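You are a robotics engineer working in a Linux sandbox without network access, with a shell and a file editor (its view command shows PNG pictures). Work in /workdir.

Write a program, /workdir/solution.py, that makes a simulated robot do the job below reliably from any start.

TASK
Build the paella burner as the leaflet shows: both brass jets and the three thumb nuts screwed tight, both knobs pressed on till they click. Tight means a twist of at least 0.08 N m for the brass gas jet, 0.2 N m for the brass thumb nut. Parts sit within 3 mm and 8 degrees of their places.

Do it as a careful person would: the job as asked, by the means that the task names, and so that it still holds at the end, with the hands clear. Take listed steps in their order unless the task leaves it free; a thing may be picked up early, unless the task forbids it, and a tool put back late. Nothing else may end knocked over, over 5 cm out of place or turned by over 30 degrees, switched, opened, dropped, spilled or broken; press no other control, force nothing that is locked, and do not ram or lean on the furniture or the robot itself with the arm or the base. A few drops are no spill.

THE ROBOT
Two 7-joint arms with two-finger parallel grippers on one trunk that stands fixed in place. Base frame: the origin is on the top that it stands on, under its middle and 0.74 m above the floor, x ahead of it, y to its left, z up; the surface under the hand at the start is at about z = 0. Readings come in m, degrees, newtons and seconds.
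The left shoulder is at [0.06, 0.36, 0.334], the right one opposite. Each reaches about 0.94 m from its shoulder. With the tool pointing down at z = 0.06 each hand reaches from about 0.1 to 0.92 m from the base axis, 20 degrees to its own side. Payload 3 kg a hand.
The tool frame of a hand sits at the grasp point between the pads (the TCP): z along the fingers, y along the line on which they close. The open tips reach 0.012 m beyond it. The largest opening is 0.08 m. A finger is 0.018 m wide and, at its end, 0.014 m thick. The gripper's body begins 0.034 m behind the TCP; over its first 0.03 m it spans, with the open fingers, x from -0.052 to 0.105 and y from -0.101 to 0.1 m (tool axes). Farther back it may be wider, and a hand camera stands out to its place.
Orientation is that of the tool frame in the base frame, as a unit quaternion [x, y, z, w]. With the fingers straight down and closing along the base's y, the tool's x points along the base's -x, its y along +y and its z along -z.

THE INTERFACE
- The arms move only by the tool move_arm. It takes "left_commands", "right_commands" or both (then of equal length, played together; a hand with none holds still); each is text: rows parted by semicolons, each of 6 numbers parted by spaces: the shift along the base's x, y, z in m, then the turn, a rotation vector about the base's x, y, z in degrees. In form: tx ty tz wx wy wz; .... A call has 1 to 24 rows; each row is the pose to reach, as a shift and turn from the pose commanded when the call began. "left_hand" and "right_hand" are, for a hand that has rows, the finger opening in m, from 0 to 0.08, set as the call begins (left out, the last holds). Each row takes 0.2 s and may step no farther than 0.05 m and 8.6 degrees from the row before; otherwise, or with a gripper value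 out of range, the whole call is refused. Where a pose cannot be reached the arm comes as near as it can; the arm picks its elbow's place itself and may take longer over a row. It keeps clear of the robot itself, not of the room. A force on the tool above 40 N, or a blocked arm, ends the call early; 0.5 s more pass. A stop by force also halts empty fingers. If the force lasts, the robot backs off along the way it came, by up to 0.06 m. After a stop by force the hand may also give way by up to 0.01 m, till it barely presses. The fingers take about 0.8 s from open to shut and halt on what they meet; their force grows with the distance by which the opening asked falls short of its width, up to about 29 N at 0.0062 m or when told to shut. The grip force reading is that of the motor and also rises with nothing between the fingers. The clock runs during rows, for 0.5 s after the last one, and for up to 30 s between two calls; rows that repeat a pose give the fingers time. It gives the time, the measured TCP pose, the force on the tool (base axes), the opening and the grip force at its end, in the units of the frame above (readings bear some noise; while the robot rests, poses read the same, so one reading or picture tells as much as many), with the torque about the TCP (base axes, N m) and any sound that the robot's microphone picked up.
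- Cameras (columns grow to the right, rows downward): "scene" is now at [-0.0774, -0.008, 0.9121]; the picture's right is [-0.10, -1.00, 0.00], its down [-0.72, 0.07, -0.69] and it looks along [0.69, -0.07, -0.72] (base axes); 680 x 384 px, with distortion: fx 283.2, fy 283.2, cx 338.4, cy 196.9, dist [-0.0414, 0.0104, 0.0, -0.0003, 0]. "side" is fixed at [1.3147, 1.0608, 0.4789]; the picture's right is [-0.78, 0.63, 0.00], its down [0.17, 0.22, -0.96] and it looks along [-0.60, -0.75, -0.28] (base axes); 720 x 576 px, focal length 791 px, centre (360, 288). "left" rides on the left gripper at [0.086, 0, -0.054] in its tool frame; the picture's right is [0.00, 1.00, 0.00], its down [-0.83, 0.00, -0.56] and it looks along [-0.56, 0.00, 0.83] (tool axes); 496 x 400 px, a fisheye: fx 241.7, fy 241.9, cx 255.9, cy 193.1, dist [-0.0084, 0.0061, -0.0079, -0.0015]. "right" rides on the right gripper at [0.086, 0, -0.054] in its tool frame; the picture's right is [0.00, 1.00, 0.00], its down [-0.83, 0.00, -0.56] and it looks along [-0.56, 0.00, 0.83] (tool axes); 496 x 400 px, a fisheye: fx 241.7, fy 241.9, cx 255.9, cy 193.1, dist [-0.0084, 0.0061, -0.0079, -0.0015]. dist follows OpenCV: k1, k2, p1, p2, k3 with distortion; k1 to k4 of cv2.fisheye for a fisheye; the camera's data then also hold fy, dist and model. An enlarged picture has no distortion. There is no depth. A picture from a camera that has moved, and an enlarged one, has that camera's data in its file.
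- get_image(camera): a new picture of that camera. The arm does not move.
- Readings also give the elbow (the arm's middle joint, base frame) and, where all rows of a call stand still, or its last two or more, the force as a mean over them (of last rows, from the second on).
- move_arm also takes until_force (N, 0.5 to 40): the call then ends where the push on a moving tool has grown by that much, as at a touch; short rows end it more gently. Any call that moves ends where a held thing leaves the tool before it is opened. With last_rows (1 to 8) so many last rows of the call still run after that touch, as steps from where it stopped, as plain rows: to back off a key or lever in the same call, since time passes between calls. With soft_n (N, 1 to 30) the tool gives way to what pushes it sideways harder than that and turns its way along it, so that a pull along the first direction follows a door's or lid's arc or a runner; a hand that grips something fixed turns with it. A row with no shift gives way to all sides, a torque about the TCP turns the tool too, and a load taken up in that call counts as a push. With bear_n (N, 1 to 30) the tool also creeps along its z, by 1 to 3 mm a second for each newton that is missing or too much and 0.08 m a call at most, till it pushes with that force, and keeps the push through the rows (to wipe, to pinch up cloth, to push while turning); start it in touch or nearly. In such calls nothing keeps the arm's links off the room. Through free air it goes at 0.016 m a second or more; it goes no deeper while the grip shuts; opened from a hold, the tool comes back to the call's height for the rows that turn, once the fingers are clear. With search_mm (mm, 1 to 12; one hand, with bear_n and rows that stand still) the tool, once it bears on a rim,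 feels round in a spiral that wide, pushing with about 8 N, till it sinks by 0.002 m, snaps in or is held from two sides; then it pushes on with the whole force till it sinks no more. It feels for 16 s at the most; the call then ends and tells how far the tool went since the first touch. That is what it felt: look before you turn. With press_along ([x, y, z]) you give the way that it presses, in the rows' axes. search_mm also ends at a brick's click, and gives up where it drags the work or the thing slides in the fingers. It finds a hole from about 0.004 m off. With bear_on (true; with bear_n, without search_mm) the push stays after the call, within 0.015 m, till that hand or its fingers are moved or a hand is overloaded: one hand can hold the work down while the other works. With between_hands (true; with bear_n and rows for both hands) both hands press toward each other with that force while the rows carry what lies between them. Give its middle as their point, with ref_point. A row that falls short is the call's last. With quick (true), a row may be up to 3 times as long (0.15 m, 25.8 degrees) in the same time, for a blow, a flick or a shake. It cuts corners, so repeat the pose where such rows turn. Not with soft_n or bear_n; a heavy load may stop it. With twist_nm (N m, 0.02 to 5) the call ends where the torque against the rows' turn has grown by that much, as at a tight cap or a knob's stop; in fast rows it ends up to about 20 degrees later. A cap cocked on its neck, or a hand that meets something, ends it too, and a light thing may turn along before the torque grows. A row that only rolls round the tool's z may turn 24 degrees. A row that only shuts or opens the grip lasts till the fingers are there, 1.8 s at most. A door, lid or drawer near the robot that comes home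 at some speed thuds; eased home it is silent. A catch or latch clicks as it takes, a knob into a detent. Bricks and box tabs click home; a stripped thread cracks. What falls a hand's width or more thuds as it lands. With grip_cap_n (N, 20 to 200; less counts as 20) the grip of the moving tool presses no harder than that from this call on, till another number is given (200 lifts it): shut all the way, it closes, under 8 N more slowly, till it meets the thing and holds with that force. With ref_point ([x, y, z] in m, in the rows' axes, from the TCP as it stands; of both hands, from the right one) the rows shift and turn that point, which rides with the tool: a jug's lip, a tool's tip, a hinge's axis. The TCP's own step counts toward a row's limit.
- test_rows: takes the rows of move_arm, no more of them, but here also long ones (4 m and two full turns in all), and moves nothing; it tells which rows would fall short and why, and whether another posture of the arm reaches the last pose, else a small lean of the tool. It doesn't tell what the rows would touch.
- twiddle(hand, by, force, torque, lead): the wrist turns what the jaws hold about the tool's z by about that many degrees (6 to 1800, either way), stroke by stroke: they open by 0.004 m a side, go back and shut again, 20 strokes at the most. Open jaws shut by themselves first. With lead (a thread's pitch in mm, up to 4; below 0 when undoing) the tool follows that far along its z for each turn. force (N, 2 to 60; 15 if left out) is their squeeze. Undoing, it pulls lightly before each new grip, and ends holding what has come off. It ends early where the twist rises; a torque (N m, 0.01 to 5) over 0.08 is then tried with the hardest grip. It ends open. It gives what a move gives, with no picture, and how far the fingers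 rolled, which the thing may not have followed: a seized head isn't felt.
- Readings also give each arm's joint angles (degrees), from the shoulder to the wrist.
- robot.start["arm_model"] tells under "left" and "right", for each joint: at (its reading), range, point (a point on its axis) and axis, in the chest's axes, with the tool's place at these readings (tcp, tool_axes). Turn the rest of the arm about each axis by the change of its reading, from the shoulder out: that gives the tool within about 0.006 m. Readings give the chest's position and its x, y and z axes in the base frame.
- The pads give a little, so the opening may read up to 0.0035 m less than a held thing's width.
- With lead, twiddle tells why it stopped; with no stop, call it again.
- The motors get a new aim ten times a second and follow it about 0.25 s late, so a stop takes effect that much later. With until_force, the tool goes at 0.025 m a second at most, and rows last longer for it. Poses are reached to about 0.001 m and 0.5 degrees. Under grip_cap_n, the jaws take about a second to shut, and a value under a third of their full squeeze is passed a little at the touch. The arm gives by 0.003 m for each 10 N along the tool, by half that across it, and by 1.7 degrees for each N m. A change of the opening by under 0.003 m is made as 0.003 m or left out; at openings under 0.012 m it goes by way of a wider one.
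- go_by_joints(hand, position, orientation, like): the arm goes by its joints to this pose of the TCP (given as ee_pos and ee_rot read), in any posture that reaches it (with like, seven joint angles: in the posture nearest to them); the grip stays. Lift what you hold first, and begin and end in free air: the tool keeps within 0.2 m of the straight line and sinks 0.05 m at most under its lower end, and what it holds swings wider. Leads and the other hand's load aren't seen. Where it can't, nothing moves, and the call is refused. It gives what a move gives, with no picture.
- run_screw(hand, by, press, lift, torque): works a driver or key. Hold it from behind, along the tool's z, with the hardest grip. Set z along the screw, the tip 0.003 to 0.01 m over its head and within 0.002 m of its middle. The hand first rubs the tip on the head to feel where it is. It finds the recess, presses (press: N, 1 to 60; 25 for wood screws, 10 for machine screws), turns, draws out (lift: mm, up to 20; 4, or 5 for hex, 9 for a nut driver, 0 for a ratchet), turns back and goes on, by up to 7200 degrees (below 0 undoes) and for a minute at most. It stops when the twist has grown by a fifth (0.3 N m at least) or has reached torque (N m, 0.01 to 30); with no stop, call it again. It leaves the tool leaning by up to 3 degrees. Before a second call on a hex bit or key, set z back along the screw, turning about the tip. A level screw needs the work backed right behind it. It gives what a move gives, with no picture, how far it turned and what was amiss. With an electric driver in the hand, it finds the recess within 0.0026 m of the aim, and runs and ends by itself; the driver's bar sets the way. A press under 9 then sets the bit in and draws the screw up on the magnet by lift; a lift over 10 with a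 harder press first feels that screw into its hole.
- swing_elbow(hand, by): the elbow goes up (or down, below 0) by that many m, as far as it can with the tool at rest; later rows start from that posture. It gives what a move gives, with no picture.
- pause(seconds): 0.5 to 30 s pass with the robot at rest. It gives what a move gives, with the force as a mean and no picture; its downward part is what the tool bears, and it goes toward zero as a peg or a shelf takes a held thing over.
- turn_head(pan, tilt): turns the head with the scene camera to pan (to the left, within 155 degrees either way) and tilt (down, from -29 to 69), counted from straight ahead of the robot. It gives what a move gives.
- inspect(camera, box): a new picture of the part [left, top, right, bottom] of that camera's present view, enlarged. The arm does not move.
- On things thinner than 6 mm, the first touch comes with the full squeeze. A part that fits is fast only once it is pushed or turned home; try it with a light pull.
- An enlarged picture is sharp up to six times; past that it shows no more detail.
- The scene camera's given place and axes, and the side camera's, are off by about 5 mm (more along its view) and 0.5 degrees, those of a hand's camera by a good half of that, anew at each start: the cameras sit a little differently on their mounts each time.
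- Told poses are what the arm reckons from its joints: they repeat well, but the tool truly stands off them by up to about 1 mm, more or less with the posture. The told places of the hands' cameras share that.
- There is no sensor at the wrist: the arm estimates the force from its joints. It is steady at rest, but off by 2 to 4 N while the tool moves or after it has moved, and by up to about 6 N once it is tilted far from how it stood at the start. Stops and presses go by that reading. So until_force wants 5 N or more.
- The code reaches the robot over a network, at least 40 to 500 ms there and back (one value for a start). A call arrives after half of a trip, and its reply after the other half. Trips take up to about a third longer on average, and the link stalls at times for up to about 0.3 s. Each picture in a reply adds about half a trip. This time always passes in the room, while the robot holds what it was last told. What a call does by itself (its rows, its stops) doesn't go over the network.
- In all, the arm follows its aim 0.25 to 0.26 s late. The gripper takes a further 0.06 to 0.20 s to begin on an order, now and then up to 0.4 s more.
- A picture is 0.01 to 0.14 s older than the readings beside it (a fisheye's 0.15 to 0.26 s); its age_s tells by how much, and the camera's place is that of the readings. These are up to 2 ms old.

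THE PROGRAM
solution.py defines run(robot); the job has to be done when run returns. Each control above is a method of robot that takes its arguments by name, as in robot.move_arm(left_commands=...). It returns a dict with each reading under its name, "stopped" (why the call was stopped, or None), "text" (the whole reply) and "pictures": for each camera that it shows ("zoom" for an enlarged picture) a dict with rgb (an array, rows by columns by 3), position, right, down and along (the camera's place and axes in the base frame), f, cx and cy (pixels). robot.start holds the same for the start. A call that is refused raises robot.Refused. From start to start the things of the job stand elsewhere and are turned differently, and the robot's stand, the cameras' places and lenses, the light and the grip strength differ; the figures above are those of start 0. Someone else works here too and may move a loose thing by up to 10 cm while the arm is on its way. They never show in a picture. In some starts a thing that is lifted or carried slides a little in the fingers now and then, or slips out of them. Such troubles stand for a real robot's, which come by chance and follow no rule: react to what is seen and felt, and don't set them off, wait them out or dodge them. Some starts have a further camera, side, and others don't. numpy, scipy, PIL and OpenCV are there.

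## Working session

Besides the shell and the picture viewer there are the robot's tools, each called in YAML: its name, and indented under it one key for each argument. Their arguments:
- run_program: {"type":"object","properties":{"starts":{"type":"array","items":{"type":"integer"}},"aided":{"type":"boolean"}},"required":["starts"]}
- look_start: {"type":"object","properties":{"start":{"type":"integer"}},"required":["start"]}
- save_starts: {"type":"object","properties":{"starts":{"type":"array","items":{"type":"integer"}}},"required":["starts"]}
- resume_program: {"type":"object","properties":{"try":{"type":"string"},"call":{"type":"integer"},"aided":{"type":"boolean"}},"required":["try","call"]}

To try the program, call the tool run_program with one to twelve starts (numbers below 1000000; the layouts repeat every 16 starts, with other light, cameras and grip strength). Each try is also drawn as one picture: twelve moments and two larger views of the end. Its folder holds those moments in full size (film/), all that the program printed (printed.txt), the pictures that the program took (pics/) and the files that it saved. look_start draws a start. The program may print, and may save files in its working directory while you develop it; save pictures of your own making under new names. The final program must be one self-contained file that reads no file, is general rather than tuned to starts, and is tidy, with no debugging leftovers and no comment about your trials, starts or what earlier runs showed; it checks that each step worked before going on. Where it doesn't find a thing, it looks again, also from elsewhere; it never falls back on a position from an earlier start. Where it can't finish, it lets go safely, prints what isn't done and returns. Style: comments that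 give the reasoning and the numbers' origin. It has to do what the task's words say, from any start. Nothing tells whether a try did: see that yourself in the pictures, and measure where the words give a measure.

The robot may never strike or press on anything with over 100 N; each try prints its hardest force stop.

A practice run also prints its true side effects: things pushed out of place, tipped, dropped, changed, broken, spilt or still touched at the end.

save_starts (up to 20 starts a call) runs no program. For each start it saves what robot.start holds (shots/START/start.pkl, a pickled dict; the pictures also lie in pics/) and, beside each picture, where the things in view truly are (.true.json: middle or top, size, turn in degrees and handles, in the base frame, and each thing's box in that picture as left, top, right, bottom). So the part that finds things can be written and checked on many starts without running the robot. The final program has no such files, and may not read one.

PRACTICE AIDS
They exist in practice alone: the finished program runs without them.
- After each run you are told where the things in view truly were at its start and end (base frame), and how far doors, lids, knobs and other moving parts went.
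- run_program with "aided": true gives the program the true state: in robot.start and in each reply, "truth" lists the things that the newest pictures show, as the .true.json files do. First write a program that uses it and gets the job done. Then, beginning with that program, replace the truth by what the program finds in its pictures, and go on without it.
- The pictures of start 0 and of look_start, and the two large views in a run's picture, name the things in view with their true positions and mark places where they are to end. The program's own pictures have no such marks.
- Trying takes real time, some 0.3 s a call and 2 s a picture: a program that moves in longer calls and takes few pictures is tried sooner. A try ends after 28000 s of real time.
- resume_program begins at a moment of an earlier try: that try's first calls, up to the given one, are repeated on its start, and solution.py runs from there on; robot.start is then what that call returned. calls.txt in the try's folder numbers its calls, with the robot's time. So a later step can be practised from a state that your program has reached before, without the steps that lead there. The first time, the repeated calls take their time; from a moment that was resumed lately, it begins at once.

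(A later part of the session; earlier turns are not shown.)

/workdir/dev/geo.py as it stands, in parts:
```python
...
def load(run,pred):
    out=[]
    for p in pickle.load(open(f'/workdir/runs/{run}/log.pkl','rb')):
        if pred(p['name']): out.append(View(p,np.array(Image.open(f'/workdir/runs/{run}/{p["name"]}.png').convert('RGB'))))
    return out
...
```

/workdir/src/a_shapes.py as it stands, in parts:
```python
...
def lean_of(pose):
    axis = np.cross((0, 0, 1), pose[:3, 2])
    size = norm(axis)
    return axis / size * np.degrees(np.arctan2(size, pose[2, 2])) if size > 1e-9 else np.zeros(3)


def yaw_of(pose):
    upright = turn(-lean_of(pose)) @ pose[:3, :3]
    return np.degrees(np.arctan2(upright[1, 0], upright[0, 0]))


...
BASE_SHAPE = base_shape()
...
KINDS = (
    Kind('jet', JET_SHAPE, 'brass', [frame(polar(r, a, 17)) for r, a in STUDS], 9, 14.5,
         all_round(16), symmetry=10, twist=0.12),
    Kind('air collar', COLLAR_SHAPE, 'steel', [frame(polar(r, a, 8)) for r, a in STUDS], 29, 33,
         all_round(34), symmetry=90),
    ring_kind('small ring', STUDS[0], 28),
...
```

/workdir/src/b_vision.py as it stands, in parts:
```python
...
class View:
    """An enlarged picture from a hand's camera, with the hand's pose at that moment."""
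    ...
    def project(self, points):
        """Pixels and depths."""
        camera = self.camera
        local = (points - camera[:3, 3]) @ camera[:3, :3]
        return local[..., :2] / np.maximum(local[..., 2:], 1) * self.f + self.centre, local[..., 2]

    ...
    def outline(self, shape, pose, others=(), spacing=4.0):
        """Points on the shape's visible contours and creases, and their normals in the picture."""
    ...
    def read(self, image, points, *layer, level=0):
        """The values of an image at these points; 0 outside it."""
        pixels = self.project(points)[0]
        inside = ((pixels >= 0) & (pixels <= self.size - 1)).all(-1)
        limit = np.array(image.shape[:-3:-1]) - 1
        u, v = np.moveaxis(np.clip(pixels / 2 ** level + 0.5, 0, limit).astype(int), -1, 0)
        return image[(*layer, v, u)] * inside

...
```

```bash
cd /workdir/src; cat d_job.py
```

```text
# -------------------------------------------------------------------------------------- the job

TALLEST = 101       # the top of a mounted pan rest
TRAY = 4            # the height of a tray's floor
PLAY = 4            # between each open pad and a part
GOOD = 0.42         # the share of an outline that lies on edges, from which a fit is believed
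# The table's free part, between the leaflet and the front edge, as seen from above in six views.
STATIONS = [(x, y) for y in (0, -300, 300) for x in (520,)] + [
    (x, y) for y in (-200, 200, -450, 450, 0) for x in (440, 630)]
# The leaflet stands on an easel whose foot ends before x = 335 and which leans back by 30 degrees.
EASEL = np.array([(335 - 0.58 * z, y, z) for z in range(0, 270, 10) for y in range(-450, 400, 10)])


@dataclass(eq=False)
class Part:
    kind: Kind
    pose: np.ndarray            # on the table; in the hand's or the base's frame if held or built
    view: View = None           # the last view from above that showed it

    @property
    def middle(self):
        return apply(self.pose, self.kind.shape.middle)


@dataclass
class Plan:
    merit: float
    arm: Arm
    part: Part
    grasp: np.ndarray
    target: np.ndarray          # in the base's frame
    seat: int = None            # None where the part is only set down on the way


def misfit(kind, pose, goal):
    """How far the feet and the top are from where they belong."""
    points = np.array([*kind.feet, (0, 0, 2 * kind.shape.middle[2])])
    return norm(apply(pose, points) - apply(goal, points), axis=1).max()


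class Job:
    def __init__(self, robot):
        self.arms = [Arm(robot, 'right'), Arm(robot, 'left')]
        self.base = None
        self.loose, self.built = [], {}         # built is keyed by (kind, seat)
        self.held = None                        # the plan under way, once its part is in the hand
        self.hints = []                         # where parts went missing
        self.spots = []                         # where parts have stood: flat places to set one down

    # ------------------------------------------------------------------------- what is where

    def bodies(self, but=None):
        """(shape, pose) of everything that stands on the table."""
        if self.base is None:
            return []
        poses = [(part, self.base @ part.pose) for part in self.built.values()]
        poses += [(part, part.pose) for part in self.loose]
        return [(BASE_SHAPE, self.base)] + [(part.kind.rough or part.kind.shape, pose)
                                            for part, pose in poses if part is not but]

    def cloud(self, near, radius, but=None):
        points = np.concatenate([EASEL] + [apply(pose, shape.cloud)
                                           for shape, pose in self.bodies(but)])
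        return points[norm(points[:, :2] - near[:2], axis=1) < radius]

    def open_seats(self, kind):
        return [seat for seat in range(len(kind.seats)) if (kind, seat) not in self.built]

    def missing(self, kind):
        known = self.loose + ([self.held.part] if self.held else [])
        return len(self.open_seats(kind)) - sum(part.kind is kind for part in known)

    # ------------------------------------------------------------------------- getting about

    def rise(self, arm):
        """Lifts the hand straight up till it and its load are above everything; gives that height."""
        hang = 12
        if self.held and self.held.arm is arm:
            load = self.held.part
            hang = max(hang, -apply(load.pose, load.kind.shape.corners)[:, 2].min())
        height = TALLEST + 17 + hang
        if arm.aim[2, 3] < height - 2:
            arm.move(raised(arm.aim, height - arm.aim[2, 3]), step=25)
        return height

    def park(self, arm):
        if norm((arm.aim - arm.home)[:3, 3]) > 10:
            self.rise(arm)
            arm.move(arm.home)

    def travel(self, arm, goal, opening=None):
        """Up, across and down to the goal, with the other hand out of the way."""
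        self.park(self.arms[arm is self.arms[0]])
        drop = self.rise(arm) - goal[2, 3]
        if drop > 2:
            arm.move(raised(goal, drop), opening=opening)
            arm.move(goal, step=5, settle=True, guard=12)
        else:
            arm.move(goal, settle=True, opening=opening)

    def overlook(self, arm, spot, height, radius, aside=0):
        """A view from above; aside turns the hand from its most comfortable yaw."""
        out = np.array(spot[:2]) - arm.shoulder
        at = arm.shoulder + out * min(1, 740 / norm(out))
        yaw = np.degrees(np.arctan2(out[1], out[0])) + arm.sign * (aside - 45)
        self.travel(arm, frame((*at, height), yaw), opening=80)
        return arm.look(np.array((*spot[:2], 15)), radius)

    def nearer_arm(self, spot):
        return min(self.arms, key=lambda arm: norm(arm.shoulder - spot[:2]))

    # ------------------------------------------------------------------------ finding things

    def candidates(self, view, shape, colour, stances, spot, radius, step):
        """The poses around the spot that match the view best, each with a place of its own."""
        shifts = np.mgrid[-radius:radius:step, -radius:radius:step, :1].reshape(3, -1).T
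        found = []
        for stance in stances:
            pose = frame((*spot[:2], 0)) @ stance
            scores = view.match(shape, pose, shifts, step, colour=colour)
            for _ in range(6):
                best = scores.argmax()
                found.append((scores[best], frame(shifts[best]) @ pose))
                scores[norm(shifts - shifts[best], axis=1) < 12] = 0
        chosen = []
        for score, pose in sorted(found, key=lambda item: -item[0]):
            if score > 0.35 and len(chosen) < 10 and not any(
                    norm((pose - other)[:3, 3]) < 8 and norm(rotvec(pose @ inv(other))) < 20
                    for other in chosen):
                chosen.append(pose)
        return chosen

    def find_base(self, arm):
        for spot in ([] if self.base is None else [self.base[:2, 3]]) + STATIONS:
            if arm.ease(frame((*spot, 0), arm.wrist(frame((*spot, 0)))[1])) < 0:
                continue
            view = self.overlook(arm, spot, 320, 260, aside=45)
            stances = [frame(yaw=yaw) for yaw in range(0, 360, 5)]
            for pose in self.candidates(view, BASE_SHAPE, 'blue', stances, spot, 150, 5)[:1]:
                pose, quality = fit(BASE_SHAPE, pose, [view], (5, 5, 3, 0.5, 0.5, 3), (8, 5, 3, 2))
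                if (quality or 0) > GOOD:
                    self.base = frame((*pose[:2, 3], 0), yaw_of(pose))
                    return
        raise Snag('the base was not found')

    def calibrate(self, arm):
        """Finds how the camera really sits on the hand, from views of the base all round."""
        views = [self.overlook(arm, self.base[:2, 3], height, radius, aside)
                 for height, radius, aside in ((250, 190, 105), (140, 130, 35), (250, 190, -35),
                                               (140, 130, -105))]
        base, quality = fit(BASE_SHAPE, self.base, views, (5, 5, 0.01, 0.01, 0.01, 2),
                            (8, 5, 3, 2, 1.2, 0.8, 0.8), mount_spread=(3, 3, 3, 0.5, 0.5, 0.5))
        if (quality or 0) < GOOD:
            arm.mount[:] = arm.told_mount
            raise Snag(f'the {arm.side} camera could not be calibrated')
        self.base = base

    def measure_loose(self, kind, pose, views, reach, but=None):
        """Fits a part that stands by itself; None if too little shows, False if it is not there."""
        others = self.bodies(but)
        spread = np.array((3, 3, 2, 0.5, 0.5, 1e-6 if kind.round else 3))
        pose, quality = fit(kind.rough or kind.shape, pose, views, spread, (reach, reach * 0.6), others)
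        if quality is not None:
            pose, quality = fit(kind.shape, pose, views, spread, (1.5, 1, 0.7), others)
        if quality is None:
            return None
        colour = views[-1].colour_share(kind.shape, pose, kind.colour, others)
        return Part(kind, pose, views[-1]) if quality > GOOD and colour > 0.5 else False

    def detect(self, kind, view, spot, radius):
        """Adds the parts of this kind that the view shows and that are not yet known."""
        shape = kind.rough or kind.shape
        step = 5 if kind.shape.radius > 60 else 10
        yaws = [0] if kind.round or kind.key else range(0, 360, step)
        stances = [frame((0, 0, TRAY), yaw_of(self.base) + yaw) for yaw in yaws]
        for pose in self.candidates(view, shape, kind.colour, stances, spot, radius, 2.5):
            known = cKDTree(self.cloud(pose[:3, 3], 250))
            if not self.missing(kind):
                return
            if (known.query(apply(pose, shape.cloud))[0] < 2.5).mean() > 0.2:
                continue
            if kind.key:
                pose = fit(shape, pose, [view], (3, 3, 2, 0.5, 0.5, 1e-6), (4, 2), self.bodies())[0]
                pose = max((pose @ frame(yaw=yaw) for yaw in range(0, 360, 3)), key=lambda p: view.match(
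                    kind.key, p, np.zeros((1, 3)), 1.5, [(shape, p)])[0])
            part = self.measure_loose(kind, pose, [view], 3)
            if part:
                self.loose.append(part)
                self.spots.append(part.middle[:2])

    def survey(self, arm, spot, height, radius, aside=45, search=True):
        """Looks down on the spot: checks the known parts there, and seeks the missing ones."""
        view = self.overlook(arm, spot, height, radius, aside)
        for part in list(self.loose):
            if view.shows(part.middle, margin=20):
                seen = self.measure_loose(part.kind, part.pose, [view], 3, but=part)
                if seen:
                    part.pose, part.view = seen.pose, view
                elif seen is False:
                    self.loose.remove(part)
                    self.hints.append(part.middle[:2])
        # Large parts first: they hide and mimic the small ones.
        for kind in sorted(KINDS, key=lambda kind: -kind.shape.radius):
            if self.missing(kind):
                self.detect(kind, view, spot, radius * 1.2)

    def find_parts(self):
        """Looks where parts went missing, then all over the table, and again from the other side."""
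        for aside in (45, -90):
            for spot, height, radius in ([(hint, 220, 150) for hint in self.hints[::-1]]
                                         + [(spot, 220, 150) for spot in STATIONS[3:]]):
                if not any(self.missing(kind) for kind in KINDS):
                    self.hints = []
                    return
                self.survey(self.nearer_arm(spot), spot, height, radius, aside)

    def prepare(self):
        self.find_base(self.arms[0])
        for arm in self.arms:
            self.calibrate(arm)
            # The trays lie to either side of the base.
            self.survey(arm, self.base[:2, 3] + (25, 310 * arm.sign), 290, 190)

    # ------------------------------------------------------------------------------ planning

    def rate(self, arm, hands, kind, watch, but=None):
        """For each pose of the hand, its least margin to obstacles and to the arm's limits."""
        cloud = self.cloud(hands[0][:3, 3], 170 + kind.shape.radius, but)
        cloud = cloud[cloud[:, 2] > min(hand[2, 3] for hand in hands) - 25]
        merits = []
        for hand in hands:
            merit = min(clearance(hand, kind.width, kind.width + 2 * PLAY, cloud) - 1.5,
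                        arm.ease(hand), 7)
            # It counts for half where something tall stands between the camera and the point.
            eye = (raised(hand, 35) @ arm.mount)[:3, 3]
            way = (watch - eye) / norm(watch - eye)
            ahead = cloud[(cloud - watch) @ way < -20]
            blind = norm(np.cross(ahead - eye, way), axis=1).min(initial=99) < 8
            merits.append(merit / 2 if blind and merit > 0 else merit)
        return np.array(merits)

    def pair(self, arm, part, goal, seat):
        """The best way for the arm to take the part to the goal, a pose on the table."""
        kind = part.kind
        picks = [part.pose @ grasp for grasp in kind.grasps]
        places = [goal @ grasp for grasp in kind.grasps]
        taking = self.rate(arm, picks, kind, part.middle, part)
        if taking.max() <= 0:
            return None
        placing = self.rate(arm, places, kind, apply(goal, kind.shape.middle), part)
        if kind.twist and seat is not None:
            # The hand needs room to turn it by 60 degrees from there.
            placing = np.min([np.roll(placing, k) for k in range(7)], axis=0)
        i, j = np.indices((len(picks), len(places)))
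        same = 10 * (i - j) % kind.symmetry == 0 if kind.round else i == j
        rolls = [np.array([abs(arm.wrist(hand)[2]) for hand in hands]) for hands in (picks, places)]
        merits = np.where(same, np.minimum(taking[i], placing[j]), -1)
        merits = merits * (1 - (rolls[0][i] + rolls[1][j]) / 2000 - (0 if kind.round else i // 2 / 20))
        i, j = np.unravel_index(merits.argmax(), merits.shape)
        target = inv(self.base) @ places[j] @ inv(kind.grasps[i])
        return Plan(merits[i, j], arm, part, kind.grasps[i], target, seat) if merits[i, j] > 0 else None

    def direct_plan(self, parts):
        """The best way to bring one of these parts to the first seat that any of them can reach."""
        kind = parts[0].kind
        for seat in self.open_seats(kind):
            plans = [self.pair(arm, part, self.base @ kind.seats[seat], seat)
                     for part in parts for arm in self.arms]
            if any(plans):
                return max(filter(None, plans), key=lambda plan: plan.merit + (
                    plan.arm is self.nearer_arm(plan.part.middle)))
        return None

    def plan(self, kind):
        parts = [part for part in self.loose if part.kind is kind]
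        if not parts:
            raise Snag(f'no {kind.name} was found')
        plan = self.direct_plan(parts) or self.relay_plan(parts)
        if not plan:
            raise Snag(f'no hand can get a {kind.name} to its place')
        return plan

    def relay_plan(self, parts):
        """Where no hand can do it in one go, the part is first set down at a better spot."""
        kind = parts[0].kind
        for part in parts:
            start = part.pose
            for spot in sorted(self.spots, key=lambda spot: norm(spot - self.base[:2, 3])):
                for swing in (0,) if kind.round else (0, 45, -45, 90, -90):
                    goal = frame(yaw=yaw_of(start) + swing)
                    goal[:3, 3] = (*(spot - apply(goal, kind.shape.middle)[:2]), TRAY)
                    others = cKDTree(self.cloud(spot, 250, part)[:, :2])
                    if others.query(apply(goal, kind.shape.cloud)[:, :2])[0].min() < 8:
                        continue
                    part.pose = goal
                    onward = self.direct_plan([part])
                    part.pose = start
                    plans = [self.pair(arm, part, goal, None) for arm in self.arms] if onward else []
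                    if any(plans):
                        return max(filter(None, plans), key=lambda plan: plan.merit)
        return None

    # ------------------------------------------------------------------------------ handling

    def pick(self, plan):
        arm, part, kind = plan.arm, plan.part, plan.part.kind
        self.travel(arm, raised(part.pose @ plan.grasp, 35), opening=kind.width + 2 * PLAY)
        # Together with the view from above, this one gives the height too.
        views = [part.view] if part.view and part.view.mount is arm.mount else []
        views.append(arm.look(part.middle, kind.shape.radius + 10))
        seen = self.measure_loose(kind, part.pose, views[-1:], 3, but=part)
        seen = seen and self.measure_loose(kind, seen.pose, views, 2, but=part)
        if not seen:
            raise Snag(f'the {kind.name} is no longer where it was seen')
        part.pose = seen.pose
        hand = part.pose @ plan.grasp
        arm.move(raised(hand, 25), step=5, guard=12)
        arm.move(hand, step=4, settle=True, guard=10)
        arm.grip(0)
        if not self.grips(arm, kind):
            raise Snag(f'the fingers closed to {arm.opening:.1f} mm on the {kind.name}')
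        self.loose.remove(part)
        part.pose = inv(arm.pose) @ part.pose
        part.pose[1, 3] -= (part.pose @ plan.grasp)[1, 3]       # the pads have centred it
        self.held = plan
        arm.move(raised(arm.aim, 15), step=5)

    @staticmethod
    def grips(arm, kind):
        """The pads give by up to 3.5 mm."""
        return max(kind.width - 4, 0.5) < arm.opening < kind.width + 2.5

    def look_at_seat(self, arm, kind, goal, lift):
        """A wide and a close view of a part that hangs lift above its goal."""
        middle = apply(raised(goal, lift / 2), kind.shape.middle)
        feet = apply(raised(goal, lift / 2 + 8), np.array(kind.feet))
        local = apply(inv(arm.pose @ arm.mount), feet)
        foot = feet[np.argmax(local[:, 2] / norm(local, axis=1))]
        return [arm.look(middle, max(80, kind.shape.radius + 15)), arm.look(foot, 24 + lift / 3)]

    def measure_base(self, views, load):
        others = self.bodies()[1:] + [load]
        base, quality = fit(BASE_SHAPE, frame((*self.base[:2, 3], 0), yaw_of(self.base)), views,
                            (3, 3, 1, 0.1, 0.1, 1), (5, 3, 1.8, 1, 0.7), others)
        if (quality or 0) < GOOD:
            raise Snag('the base is not where it was')
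        self.base = base

    def measure_held(self, views):
        part, hand = self.held.part, views[0].hand
        kind = part.kind
        # It lies flat against the pads, but may have slid down or swung about the line between them.
        spread = (0.7, 0.5, 2, 2, 4, 1e-6 if kind.round else 2)
        pose, quality = fit(kind.rough or kind.shape, hand @ part.pose, views, spread,
                            np.array((4, 2.5, 1.5)) * (1.5 if kind.key else 0.7), axes=hand)
        pose, quality = fit(kind.shape, pose, views, spread, (1.2, 0.8, 0.6), axes=hand)
        if (quality or 0) < GOOD:
            raise Snag(f'the {kind.name} is not seen in the hand')
        part.pose = inv(hand) @ pose

    def line_up(self):
        """Brings the held part right over its seat. Gives the hand's pose with the part seated."""
        plan = self.held
        arm, part, kind = plan.arm, plan.part, plan.part.kind
        lift = kind.entry + 10
        self.travel(arm, raised(self.base @ plan.target @ inv(part.pose), lift))
        for _ in range(4):
            if not self.grips(arm, kind):
                raise Snag(f'the {kind.name} has left the fingers')
            views = self.look_at_seat(arm, kind, self.base @ plan.target, lift)
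            self.measure_held(views)
            self.measure_base(views, (kind.shape, views[0].hand @ part.pose))
            goal = self.base @ plan.target
            seated = goal @ inv(part.pose) @ inv(views[0].hand) @ arm.pose
            if misfit(kind, views[0].hand @ part.pose, raised(goal, lift)) < 4:
                return seated
            arm.move(raised(seated, lift), step=5, settle=True, guard=12)
        raise Snag(f'the {kind.name} does not stay still over its seat')

    def insert(self):
        """Lowers the held part onto its seat, and lets go. Gives the gap that is left under it."""
        arm, kind = self.held.arm, self.held.part.kind
        seated = self.line_up()
        arm.move(raised(seated, kind.entry + 3), step=3, settle=True, guard=8)
        arm.feel(raised(seated, -1.5), 6)
        gap = (arm.pose - seated)[2, 3]
        print('gap', gap)
        # A thread takes it for the last 3 mm, and a knob's catch about as early.
        if gap > (5 if kind.twist or kind.clicks else 2):
            raise Snag(f'the {kind.name} met something {gap:.1f} mm above its seat')
        arm.grip(kind.width + 2 * PLAY)
        return gap

    def screw(self, arm, kind, seat, gap):
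        """Turns a part down its thread, in strokes as long as the room around it allows."""
        wide = kind.width + 2 * PLAY
        middle = apply(self.base @ seat, kind.grasps[0][:3, 3])
        cloud = self.cloud(middle, 150)

        def free(yaw):
            hand = frame(middle, yaw)
            return arm.ease(hand) > 0 and clearance(hand, kind.width, wide, cloud) > 4

        first = last = yaw_of(arm.aim)
        while first - last < 120 and free(last - 5):
            last -= 5
        while first - last < 120 and free(first + 5):
            first += 5
        print('sector', first, last)
        pitch = (first - last) / 360                # the threads' pitch is 1 mm
        for left in np.arange(gap, -0.3, -pitch):
            top = frame(middle + (0, 0, max(left, 0)), first)
            arm.move(top)
            arm.grip(0)
            arm.move(raised(frame(top[:3, 3], last), -pitch - 0.3))
            arm.grip(wide)
        for _ in range(8):
            arm.move(frame(middle, first))
            # It may overrun its stroke by 10 degrees as it tries the twist.
            reply = arm.call('twiddle', hand=arm.side, by=min(first - last - 15, 75), lead=1,
                             torque=kind.twist)
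            arm.aim = arm.pose
            if 'rose to the torque' in (reply['stopped'] or ''):
                return
        raise Snag(f'the {kind.name} does not get tight')

    def press(self, arm, kind, seat, gap):
        """Presses a knob home with the shut fingertips."""
        top = apply(self.base @ seat, np.array((0, 0, 2 * kind.shape.middle[2])))
        hand = frame(top + (0, 0, 12), yaw_of(arm.aim))
        arm.move(raised(hand, gap + 6), step=10)
        arm.grip(0)
        arm.feel(raised(hand, -14), 32, step=1)

    def check(self, arm, kind, goal):
        """Draws the hand back and measures the part that it left there."""
        arm.move(raised(arm.aim, 35), step=10, settle=True, opening=kind.width + 2 * PLAY)
        views = self.look_at_seat(arm, kind, self.base @ goal, 0)
        self.measure_base(views, (kind.shape, self.base @ goal))
        pose, quality = fit(kind.shape, self.base @ goal, views,
                            (1, 1, 3, 2, 2, 1e-6 if kind.round else 2), (3, 2, 1.2, 0.8, 0.6), self.bodies())
        error = misfit(kind, pose, self.base @ goal)
        print('check', kind.name, error, quality)
        return (quality or 0) > GOOD and error < 2

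    def set_down(self):
        plan = self.held
        arm, part, kind = plan.arm, plan.part, plan.part.kind
        down = self.base @ plan.target @ inv(part.pose)
        self.travel(arm, raised(down, 12))
        arm.feel(raised(down, -8), 6)
        arm.grip(kind.width + 2 * PLAY)
        part.pose, part.view = arm.pose @ part.pose, None
        self.loose.append(part)
        self.held = None

    def fetch(self, kind):
        self.find_parts()
        plan = self.plan(kind)
        self.survey(plan.arm, plan.part.middle, 190, 125)
        self.find_parts()
        self.pick(self.plan(kind))

    def install(self, kind):
        """Puts in one more part of this kind."""
        while not self.held or self.held.seat is None:
            self.set_down() if self.held else self.fetch(kind)
        plan = self.held
        gap = self.insert()
        self.held = None
        if kind.twist:
            self.screw(plan.arm, kind, plan.target, gap)
        if kind.clicks:
            self.press(plan.arm, kind, plan.target, gap)
        if not self.check(plan.arm, kind, plan.target):
            raise Snag(f'the {kind.name} does not sit in its place')
        self.built[kind, plan.seat] = Part(kind, plan.target)

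    def build(self):
        for kind in KINDS:
            while self.open_seats(kind):
                self.install(kind)


def run(robot):
    job = Job(robot)
    job.prepare()
    job.build()
    for arm in job.arms:
        job.park(arm)
```

```bash
cd /workdir/src; cat z_debug.py; ls /workdir /workdir/runs /workdir/dev /workdir/start0 /workdir/start0/pics
```

```text
# ===== development hooks =====
import pickle, time, sys, traceback, os
from PIL import Image
np.set_printoptions(precision=2, suppress=True, linewidth=200)
DBG = dict(calls=0, views=0, fits=0, t=0, verbose=True)
NAMES = {id(BASE_SHAPE): 'base'}
for _k in KINDS:
    NAMES[id(_k.shape)] = _k.name
    if _k.rough: NAMES[id(_k.rough)] = _k.name + '~'
def show(T): return '(%.2f %.2f %.2f) yaw %.2f lean (%.2f %.2f)' % (*T[:3, 3], yaw_of(T), *lean_of(T)[:2])
def say(*a): print('[%d %.0fs]' % (DBG['calls'], DBG['t']), *a, flush=True)
_call = Arm.call
def call(self, name, **k):
    DBG['calls'] += 1
    r = _call(self, name, **k)
    if 't' in r: DBG['t'] = r['t']
    extra = [l for l in r['text'].split('\n') if l and not l.startswith(('left', 'right', 'chest', 'head', 't:'))] if name != 'inspect' else []
    if name != 'inspect' and (r['stopped'] or extra or DBG.get('all')):
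        s = self.side
        say(name, s, {a: b for a, b in k.items() if 'commands' not in a}, show(self.pose), 'w %.1f' % self.opening, 'F', r[s + '_wrist_force'], 'T', r[s + '_wrist_torque'], extra)
    if name != 'inspect': self.q = r[self.side + '_joint angles']; self.last = r
    if name == 'inspect': self.picture = r['pictures']['zoom']
    return r
Arm.call = call
_look = Arm.look
def look(self, point, radius):
    v = _look(self, point, radius); DBG['views'] += 1; v.n = DBG['calls']
    pickle.dump(dict(picture={k: self.picture[k] for k in ('rgb', 'f', 'cx', 'cy')}, hand=v.hand, mount=v.mount.copy(), opening=self.opening, side=self.side, point=point, radius=radius), open('v%04d.pkl' % v.n, 'wb'))
    return v
Arm.look = look
_fit = fit
FITS = []
def fit(shape, pose, views, spread, reaches, others=(), axes=None, **k):
    p, q = _fit(shape, pose, views, spread, reaches, others, axes, **k)
    name = NAMES.get(id(shape), '?'); who = sys._getframe(1).f_code.co_name + '/' + sys._getframe(2).f_code.co_name
    FITS.append(dict(name=name, start=pose, pose=p, q=q, views=[v.n for v in views], spread=spread, reaches=reaches, axes=axes, who=who, mount=views[0].mount.copy(), others=[(NAMES.get(id(s)), T) for s, T in others]))
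    if reaches[-1] <= 0.8 or shape is BASE_SHAPE:
        if 'survey' not in who or (q or 0) < 0.55:
            say('  fit#%d' % (len(FITS) - 1), who, name, [v.n for v in views], show(p if axes is None else inv(axes) @ p), 'q', q and round(q, 2))
    return p, q
def snapshot(job):
    P = lambda p: (p.kind.name, p.pose)
    h = job.held
    return dict(calls=DBG['calls'], base=job.base, loose=[P(p) for p in job.loose], built={(k.name, s): p.pose for (k, s), p in job.built.items()}, spots=job.spots, hints=job.hints,
                held=h and dict(arm=h.arm.side, part=P(h.part), grasp=h.grasp, target=h.target, seat=h.seat),
                arms=[(a.aim, a.mount, a.told_mount, {k: v for k, v in a.lens.items()}) for a in job.arms])
def restore(job, s):
    K = {k.name: k for k in KINDS}
    DBG['calls'] = s['calls']; job.base = s['base']; job.spots = s['spots']; job.hints = s['hints']
    job.loose = [Part(K[n], T) for n, T in s['loose']]; job.built = {(K[n], i): Part(K[n], T) for (n, i), T in s['built'].items()}
    for a, (aim, m, tm, lens) in zip(job.arms, s['arms']): a.aim, a.mount, a.told_mount, a.lens = aim, m, tm, lens
    h = s['held']
    if h: job.held = Plan(1, job.arms[h['arm'] == 'left'], Part(K[h['part'][0]], h['part'][1]), h['grasp'], h['target'], h['seat'])
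def checkpoint(job, tag):
    say('== checkpoint', tag); pickle.dump(snapshot(job), open('c%04d.pkl' % DBG['calls'], 'wb')); pickle.dump(FITS, open('fits.pkl', 'wb'))
def _wrap(name, before=None, after=None):
    f = getattr(Job, name)
    def g(self, *a, **k):
        if before: before(self, *a)
        r = f(self, *a, **k)
        if after: after(self, r, *a)
        return r
    setattr(Job, name, g)
class Halt(BaseException): pass
def _before_install(job, kind):
    checkpoint(job, kind.name)
    if STOP and STOP(job, kind): raise Halt()
_wrap('install', _before_install)
_wrap('insert', lambda job: checkpoint(job, 'insert'))
_wrap('pick', lambda job, p: say('pick', p.part.kind.name, p.arm.side, 'seat', p.seat, 'merit %.1f' % p.merit, show(p.part.pose @ p.grasp), '->', show(job.base @ p.target @ p.grasp)),
      lambda job, r, p: say('picked w %.1f' % p.arm.opening, show(p.part.pose), 'q', p.arm.q, 'grip', p.arm.last[p.arm.side + '_gripper_force']))
_wrap('calibrate', None, lambda job, r, arm: say('mount', arm.side, (inv(arm.told_mount) @ arm.mount)[:3, 3], rotvec(inv(arm.told_mount) @ arm.mount), show(arm.mount)))
_run = run
def run(robot):
    t0 = time.time()
    if RESUME:
        s = pickle.load(open(RESUME, 'rb'))
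        class R:
            def __getattr__(self, n): return getattr(robot, n)
        r = R(); r.start = dict(robot.start); r.start['pictures'] = {'right': s['arms'][0][3], 'left': s['arms'][1][3]}
        init = Job.__init__
        def init2(job, _): init(job, r); restore(job, s)
        Job.__init__ = init2; Job.prepare = lambda job: None
    try: _run(robot)
    except Halt: say('halted')
    except Exception: traceback.print_exc(file=sys.stdout)
    pickle.dump(FITS, open('fits.pkl', 'wb')); say('real time %.0f cpu %.0f views %d' % (time.time() - t0, time.process_time(), DBG['views']))
RESUME = None
STOP = None
/workdir:
__pycache__
dev
pics
runs
shots
solution.py
src
start0

/workdir/dev:
Pb.pkl
Pb2.pkl
Pb3.pkl
Pl.pkl
e1.py
e2.py
e3.py
e4.py
e5.py
geo.py
m.png
m1.png
mbase.py
mont.py
mparts.py
o0.png
o1.png
o2.png
o3.png
o4.png
o5.png
o6.png
o7.png
t1.py
t2.py
t3.py
t4.py
t5.py
t6.py
t7.py
t8.py
t9.py
xlib.py

/workdir/runs:
002_start1
003_start1
004_start1
005_start1
006_start1
007_start1
008_start1
009_start1
010_start1
010_start2

/workdir/start0:
pics

/workdir/start0/pics:
000_left.json
000_left.png
000_right.json
000_right.png
000_scene.json
000_scene.png
000_side.json
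000_side.png
```

View /workdir/start0/pics/000_scene.png

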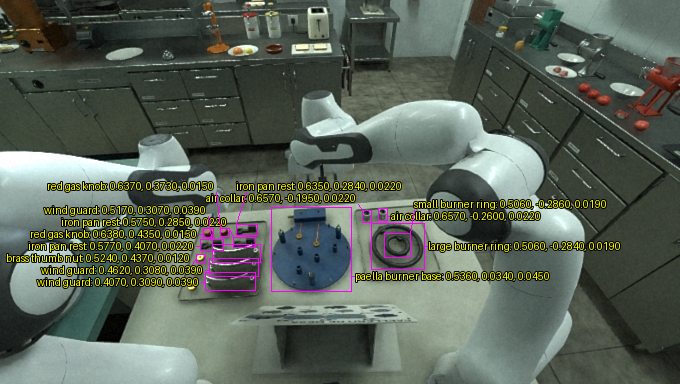

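```bash
cd /workdir/runs/010_start1; ls; cat printed.txt | cut -c1-220 | head -120; cat calls.txt | head -50
```

```text
c0026.pkl
calls.txt
film
film.png
fits.pkl
pics
printed.txt
solution.py
v0003.pkl
v0005.pkl
v0007.pkl
v0009.pkl
v0011.pkl
v0014.pkl
v0017.pkl
v0019.pkl
v0021.pkl
v0023.pkl
v0026.pkl
[3 5s]   fit#0 find_base/prepare base [3] (498.35 -75.90 1.80) yaw -0.56 lean (-0.05 -0.08) q 0.82
[11 21s]   fit#1 calibrate/g base [5, 7, 9, 11] (498.80 -74.79 -0.00) yaw -0.53 lean (0.00 -0.00) q 0.78
[11 21s] mount right [0.02 0.28 1.87] [0.08 0.22 0.14] (-85.01 0.75 53.68) yaw 90.86 lean (-1.00 145.87)
[14 29s]   fit#4 measure_loose/detect large ring [14] (503.96 -384.50 3.92) yaw 29.53 lean (0.13 -0.26) q 0.97
[14 29s]   fit#6 measure_loose/detect wind guard [14] (425.79 -392.85 3.98) yaw -170.48 lean (0.00 -0.02) q 0.43
[14 29s]   fit#8 measure_loose/detect wind guard [14] (515.97 -452.90 4.08) yaw -75.50 lean (0.02 -0.03) q 0.35
[14 29s]   fit#10 measure_loose/detect wind guard [14] (557.45 -372.02 3.90) yaw 9.72 lean (0.01 -0.01) q 0.43
[14 29s]   fit#13 measure_loose/detect small ring [14] (503.99 -384.54 3.35) yaw -30.49 lean (0.02 -0.06) q 0.95
[14 29s]   fit#15 measure_loose/detect pan rest [14] (536.17 -478.35 4.05) yaw 169.85 lean (-0.00 0.02) q 0.26
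[14 29s]   fit#17 measure_loose/detect pan rest [14] (543.29 -299.03 3.84) yaw 149.51 lean (-0.00 0.01) q 0.28
[14 29s]   fit#19 measure_loose/detect pan rest [14] (745.15 -602.92 3.77) yaw 80.13 lean (-0.02 0.00) q 0.35
[14 29s]   fit#21 measure_loose/detect pan rest [14] (505.56 -289.02 3.82) yaw -20.08 lean (-0.00 -0.00) q 0.41
[14 29s]   fit#23 measure_loose/detect air collar [14] (658.60 -360.82 4.04) yaw -0.53 lean (0.02 0.03) q 0.88
[14 29s]   fit#25 measure_loose/detect air collar [14] (659.09 -295.72 4.16) yaw -0.53 lean (0.01 0.06) q 0.89
[14 29s]   fit#27 measure_loose/detect thumb nut [14] (654.43 -471.28 4.06) yaw -0.53 lean (-0.01 0.01) q 0.52
[14 29s]   fit#29 measure_loose/detect thumb nut [14] (653.98 -419.00 4.05) yaw -0.53 lean (-0.01 0.01) q 0.52
[14 29s]   fit#31 measure_loose/detect jet [14] (657.88 -420.86 3.81) yaw -0.53 lean (0.00 -0.01) q 0.83
[14 29s]   fit#33 measure_loose/detect jet [14] (657.32 -475.90 3.72) yaw -0.53 lean (0.00 -0.02) q 0.86
[23 58s]   fit#34 calibrate/g base [17, 19, 21, 23] (497.74 -74.51 -0.00) yaw -0.27 lean (0.00 -0.00) q 0.79
[23 58s] mount left [-2.73  1.42  1.89] [0.18 0.1  0.25] (-83.68 -2.03 53.97) yaw 90.62 lean (-0.47 145.87)
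[26 66s]   fit#36 measure_loose/detect wind guard [26] (526.73 199.17 3.89) yaw 179.51 lean (-0.03 -0.06) q 0.92
[26 66s]   fit#38 measure_loose/detect pan rest [26] (598.94 206.64 3.84) yaw -90.27 lean (0.03 -0.01) q 0.93
[26 66s]   fit#40 measure_loose/detect pan rest [26] (599.95 328.82 3.85) yaw -90.38 lean (0.04 0.02) q 0.96
[26 66s]   fit#42 measure_loose/detect pan rest [26] (659.28 206.22 3.54) yaw -90.33 lean (0.01 -0.02) q 0.91
[26 66s]   fit#44 measure_loose/detect knob [26] (659.51 266.48 3.53) yaw -0.27 lean (0.01 -0.02) q 0.84
[26 66s]   fit#46 measure_loose/detect knob [26] (659.91 328.58 3.90) yaw -0.27 lean (-0.00 -0.04) q 0.82
[26 66s]   fit#48 measure_loose/detect thumb nut [26] (545.58 329.14 3.78) yaw -0.27 lean (0.00 0.01) q 0.82
[26 66s]   fit#50 measure_loose/detect thumb nut [26] (488.47 329.87 3.98) yaw -0.27 lean (0.02 0.00) q 0.82
[26 66s]   fit#52 measure_loose/detect thumb nut [26] (430.67 330.40 3.82) yaw -0.27 lean (0.01 0.02) q 0.72
[26 66s] == checkpoint jet
[26 66s] halted
[26 66s] real time 69 cpu 22 views 11
1 2.2 s move_arm
2 4.8 s move_arm
3 5.2 s inspect
4 9.9 s move_arm
5 10.2 s inspect
6 13.5 s move_arm
7 13.8 s inspect
8 17.2 s move_arm
9 17.5 s inspect
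10 20.9 s move_arm
11 21.2 s inspect
12 27.0 s move_arm
13 28.8 s move_arm
14 29.1 s inspect
15 42.6 s move_arm
16 46.8 s move_arm
17 47.1 s inspect
18 50.5 s move_arm
19 50.8 s inspect
20 54.2 s move_arm
21 54.5 s inspect
22 57.9 s move_arm
23 58.2 s inspect
24 64.1 s move_arm
25 65.7 s move_arm
26 66.0 s inspect
```

```bash
cd /workdir; ls shots shots/1 shots/1/pics; cat shots/1/pics/*scene.true.json | python3 -c "
import json,sys
d=json.load(sys.stdin)
print(type(d))
for t in (d if isinstance(d,list) else d.get('things',d)): print(t)
" | cut -c1-300; cat dev/mont.py
```

```text
shots:
0
1
10
11
12
13
14
15
2
3
4
5
6
7
8
9

shots/1:
pics
start.pkl

shots/1/pics:
000_left.json
000_left.png
000_left.true.json
000_right.json
000_right.png
000_right.true.json
000_scene.json
000_scene.png
000_scene.true.json
000_side.json
000_side.png
000_side.true.json
<class 'dict'>
{'name': 'paella burner base', 'centre': [0.525, -0.075, 0.045], 'size': [0.292, 0.346, 0.089], 'yaw': 90.0, 'tilt': 0, 'foot_top_z': [0.0, 0.089], 'box': [308, 166, 378, 237]}
{'name': 'air collar', 'centre': [0.657, -0.36, 0.022], 'size': [0.033, 0.033, 0.037], 'yaw': 90.0, 'tilt': 0, 'foot_top_z': [0.004, 0.041], 'box': [398, 167, 407, 177]}
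{'name': 'small burner ring', 'centre': [0.506, -0.386, 0.019], 'size': [0.104, 0.098, 0.03], 'yaw': -30.0, 'tilt': 0, 'foot_top_z': [0.004, 0.034], 'box': [404, 188, 428, 209]}
{'name': 'air collar', 'centre': [0.657, -0.295, 0.022], 'size': [0.033, 0.033, 0.037], 'yaw': 90.0, 'tilt': 0, 'foot_top_z': [0.004, 0.041], 'box': [385, 167, 393, 178]}
{'name': 'large burner ring', 'centre': [0.506, -0.384, 0.019], 'size': [0.2, 0.191, 0.03], 'yaw': 30.0, 'tilt': 0, 'foot_top_z': [0.004, 0.034], 'box': [393, 181, 440, 219]}
{'name': 'iron pan rest', 'centre': [0.599, 0.178, 0.022], 'size': [0.082, 0.024, 0.036], 'yaw': 90.0, 'tilt': 0, 'foot_top_z': [0.004, 0.04], 'box': [274, 184, 293, 193]}
{'name': 'wind guard', 'centre': [0.541, 0.199, 0.039], 'size': [0.161, 0.03, 0.07], 'yaw': 90.0, 'tilt': 0, 'foot_top_z': [0.004, 0.074], 'box': [258, 190, 297, 205]}
{'name': 'iron pan rest', 'centre': [0.599, 0.3, 0.022], 'size': [0.082, 0.024, 0.036], 'yaw': 90.0, 'tilt': 0, 'foot_top_z': [0.004, 0.04], 'box': [246, 186, 265, 194]}
{'name': 'wind guard', 'centre': [0.486, 0.199, 0.039], 'size': [0.161, 0.03, 0.07], 'yaw': 90.0, 'tilt': 0, 'foot_top_z': [0.004, 0.074], 'box': [256, 201, 297, 216]}
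{'name': 'iron pan rest', 'centre': [0.659, 0.178, 0.022], 'size': [0.082, 0.024, 0.036], 'yaw': 90.0, 'tilt': 0, 'foot_top_z': [0.004, 0.04], 'box': [275, 174, 293, 182]}
{'name': 'wind guard', 'centre': [0.431, 0.199, 0.039], 'size': [0.161, 0.03, 0.07], 'yaw': 90.0, 'tilt': 0, 'foot_top_z': [0.004, 0.074], 'box': [254, 213, 297, 228]}
{'name': 'brass gas jet', 'centre': [0.657, -0.475, 0.014], 'size': [0.015, 0.015, 0.02], 'yaw': 90.0, 'tilt': 0, 'foot_top_z': [0.004, 0.024]}
{'name': 'red gas knob', 'centre': [0.659, 0.267, 0.015], 'size': [0.032, 0.032, 0.021], 'yaw': 90.0, 'tilt': 0, 'foot_top_z': [0.004, 0.025], 'box': [261, 175, 269, 184]}
{'name': 'brass gas jet', 'centre': [0.657, -0.42, 0.014], 'size': [0.015, 0.015, 0.02], 'yaw': 90.0, 'tilt': 0, 'foot_top_z': [0.004, 0.024]}
{'name': 'red gas knob', 'centre': [0.659, 0.329, 0.015], 'size': [0.032, 0.032, 0.021], 'yaw': 90.0, 'tilt': 0, 'foot_top_z': [0.004, 0.025], 'box': [247, 176, 255, 184]}
{'name': 'brass thumb nut', 'centre': [0.545, 0.329, 0.012], 'size': [0.024, 0.023, 0.015], 'yaw': 90.0, 'tilt': 0, 'foot_top_z': [0.004, 0.019], 'box': [244, 199, 250, 205]}
import sys
from PIL import Image, ImageDraw
def mont(files,out,cols=3,scale=1.0):
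    ims=[Image.open(f).convert('RGB') for f in files]
    ims=[i.resize((int(i.width*scale),int(i.height*scale)),Image.LANCZOS) if scale!=1 else i for i in ims]
    w=max(i.width for i in ims); h=max(i.height for i in ims)
    rows=(len(ims)+cols-1)//cols
    W=Image.new('RGB',(w*min(cols,len(ims)),h*rows))
    for k,(i,f) in enumerate(zip(ims,files)):
        ImageDraw.Draw(i).text((3,3),f.split('/')[-1][:-4],fill=(255,255,0))
        W.paste(i,((k%cols)*w,(k//cols)*h))
    W.save(out)
if __name__=='__main__':
    cols=int(sys.argv[1]); scale=float(sys.argv[2])
    mont(sys.argv[3:],'/workdir/dev/m.png',cols,scale)
```

```bash
cd /workdir/dev; cat > lib.py <<'EOF'
import pickle, sys, glob, time, json
import numpy as np
from PIL import Image, ImageDraw
for f in ('a_shapes','b_vision','c_arm','d_job'):
    exec(compile(open('/workdir/src/%s.py'%f).read(), '/workdir/src/%s.py'%f, 'exec'))
np.set_printoptions(precision=2, suppress=True, linewidth=200)
K={k.name:k for k in KINDS}
SH={'base':BASE_SHAPE}
for k in KINDS:
    SH[k.name]=k.shape
    if k.rough: SH[k.name+'~']=k.rough
def show(T): return '(%.2f %.2f %.2f) yaw %.2f lean (%.2f %.2f)' % (*T[:3, 3], yaw_of(T), *lean_of(T)[:2])
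def rdir(r): return r if r.startswith('/') else glob.glob('/workdir/runs/%s*'%r)[0]
def load(r,n,mount=None):
    d=pickle.load(open('%s/v%04d.pkl'%(rdir(r),n),'rb'))
    v=View(d['picture'],d['hand'],d['mount'] if mount is None else mount,d['opening']); v.n=n; v.d=d
    return v
def fits(r): return pickle.load(open(rdir(r)+'/fits.pkl','rb'))
def draw(v,items,scale=2,gamma=0.7,others=(),label=None):
    im=Image.fromarray((255*(v.rgb/255.)**gamma).astype(np.uint8)); im=im.resize((int(im.width*scale),int(im.height*scale)),Image.BICUBIC)
    d=ImageDraw.Draw(im)
    cols=[(255,0,0),(0,255,0),(255,0,255),(0,255,255),(255,255,0),(255,128,0)]
    for i,(s,T) in enumerate(items):
        p,_=v.outline(s,T,list(others)+[x for j,x in enumerate(items) if j!=i and x[0] is not s],4)
        for u,w in (v.project(p)[0]+0.5)*scale: d.ellipse((u-.8,w-.8,u+.8,w+.8),fill=cols[i%6])
    d.text((3,3),label or 'v%d'%v.n,fill=(255,255,0))
    return im
def sheet(ims,cols=2,out='/workdir/dev/m.png'):
    w=max(i.width for i in ims); h=max(i.height for i in ims)
    W=Image.new('RGB',(w*min(cols,len(ims)),h*((len(ims)+cols-1)//cols)))
    for k,i in enumerate(ims): W.paste(i,((k%cols)*w,(k//cols)*h))
    W.save(out)
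EOF
cat > ov.py <<'EOF'
# ov.py RUN SCALE COLS a,b c,d ...   each group: fit numbers drawn on the views of the first;  vN: a plain view
exec(open('/workdir/dev/lib.py').read())
r=sys.argv[1]; scale=float(sys.argv[2]); cols=int(sys.argv[3]); ims=[]
for g in sys.argv[4:]:
    if g.startswith('v'):
        ims.append(draw(load(r,int(g[1:])),[],scale)); continue
    F=fits(r); fs=[F[int(x)] for x in g.split(',')]
    for n in fs[0]['views']:
        v=load(r,n,fs[0]['mount'])
        ims.append(draw(v,[(SH[f['name']],f['pose']) for f in fs],scale,others=[(SH[s],T) for s,T in fs[0]['others'] if s and s not in [f['name'] for f in fs]],label='v%d fit %s'%(n,g)))
sheet(ims,cols)
EOF
python3 ov.py 010_start1 1.5 2 4,13,23,25,31,33 36,38,40,42,44,46,48,50,52
```

```text
(no output)
```

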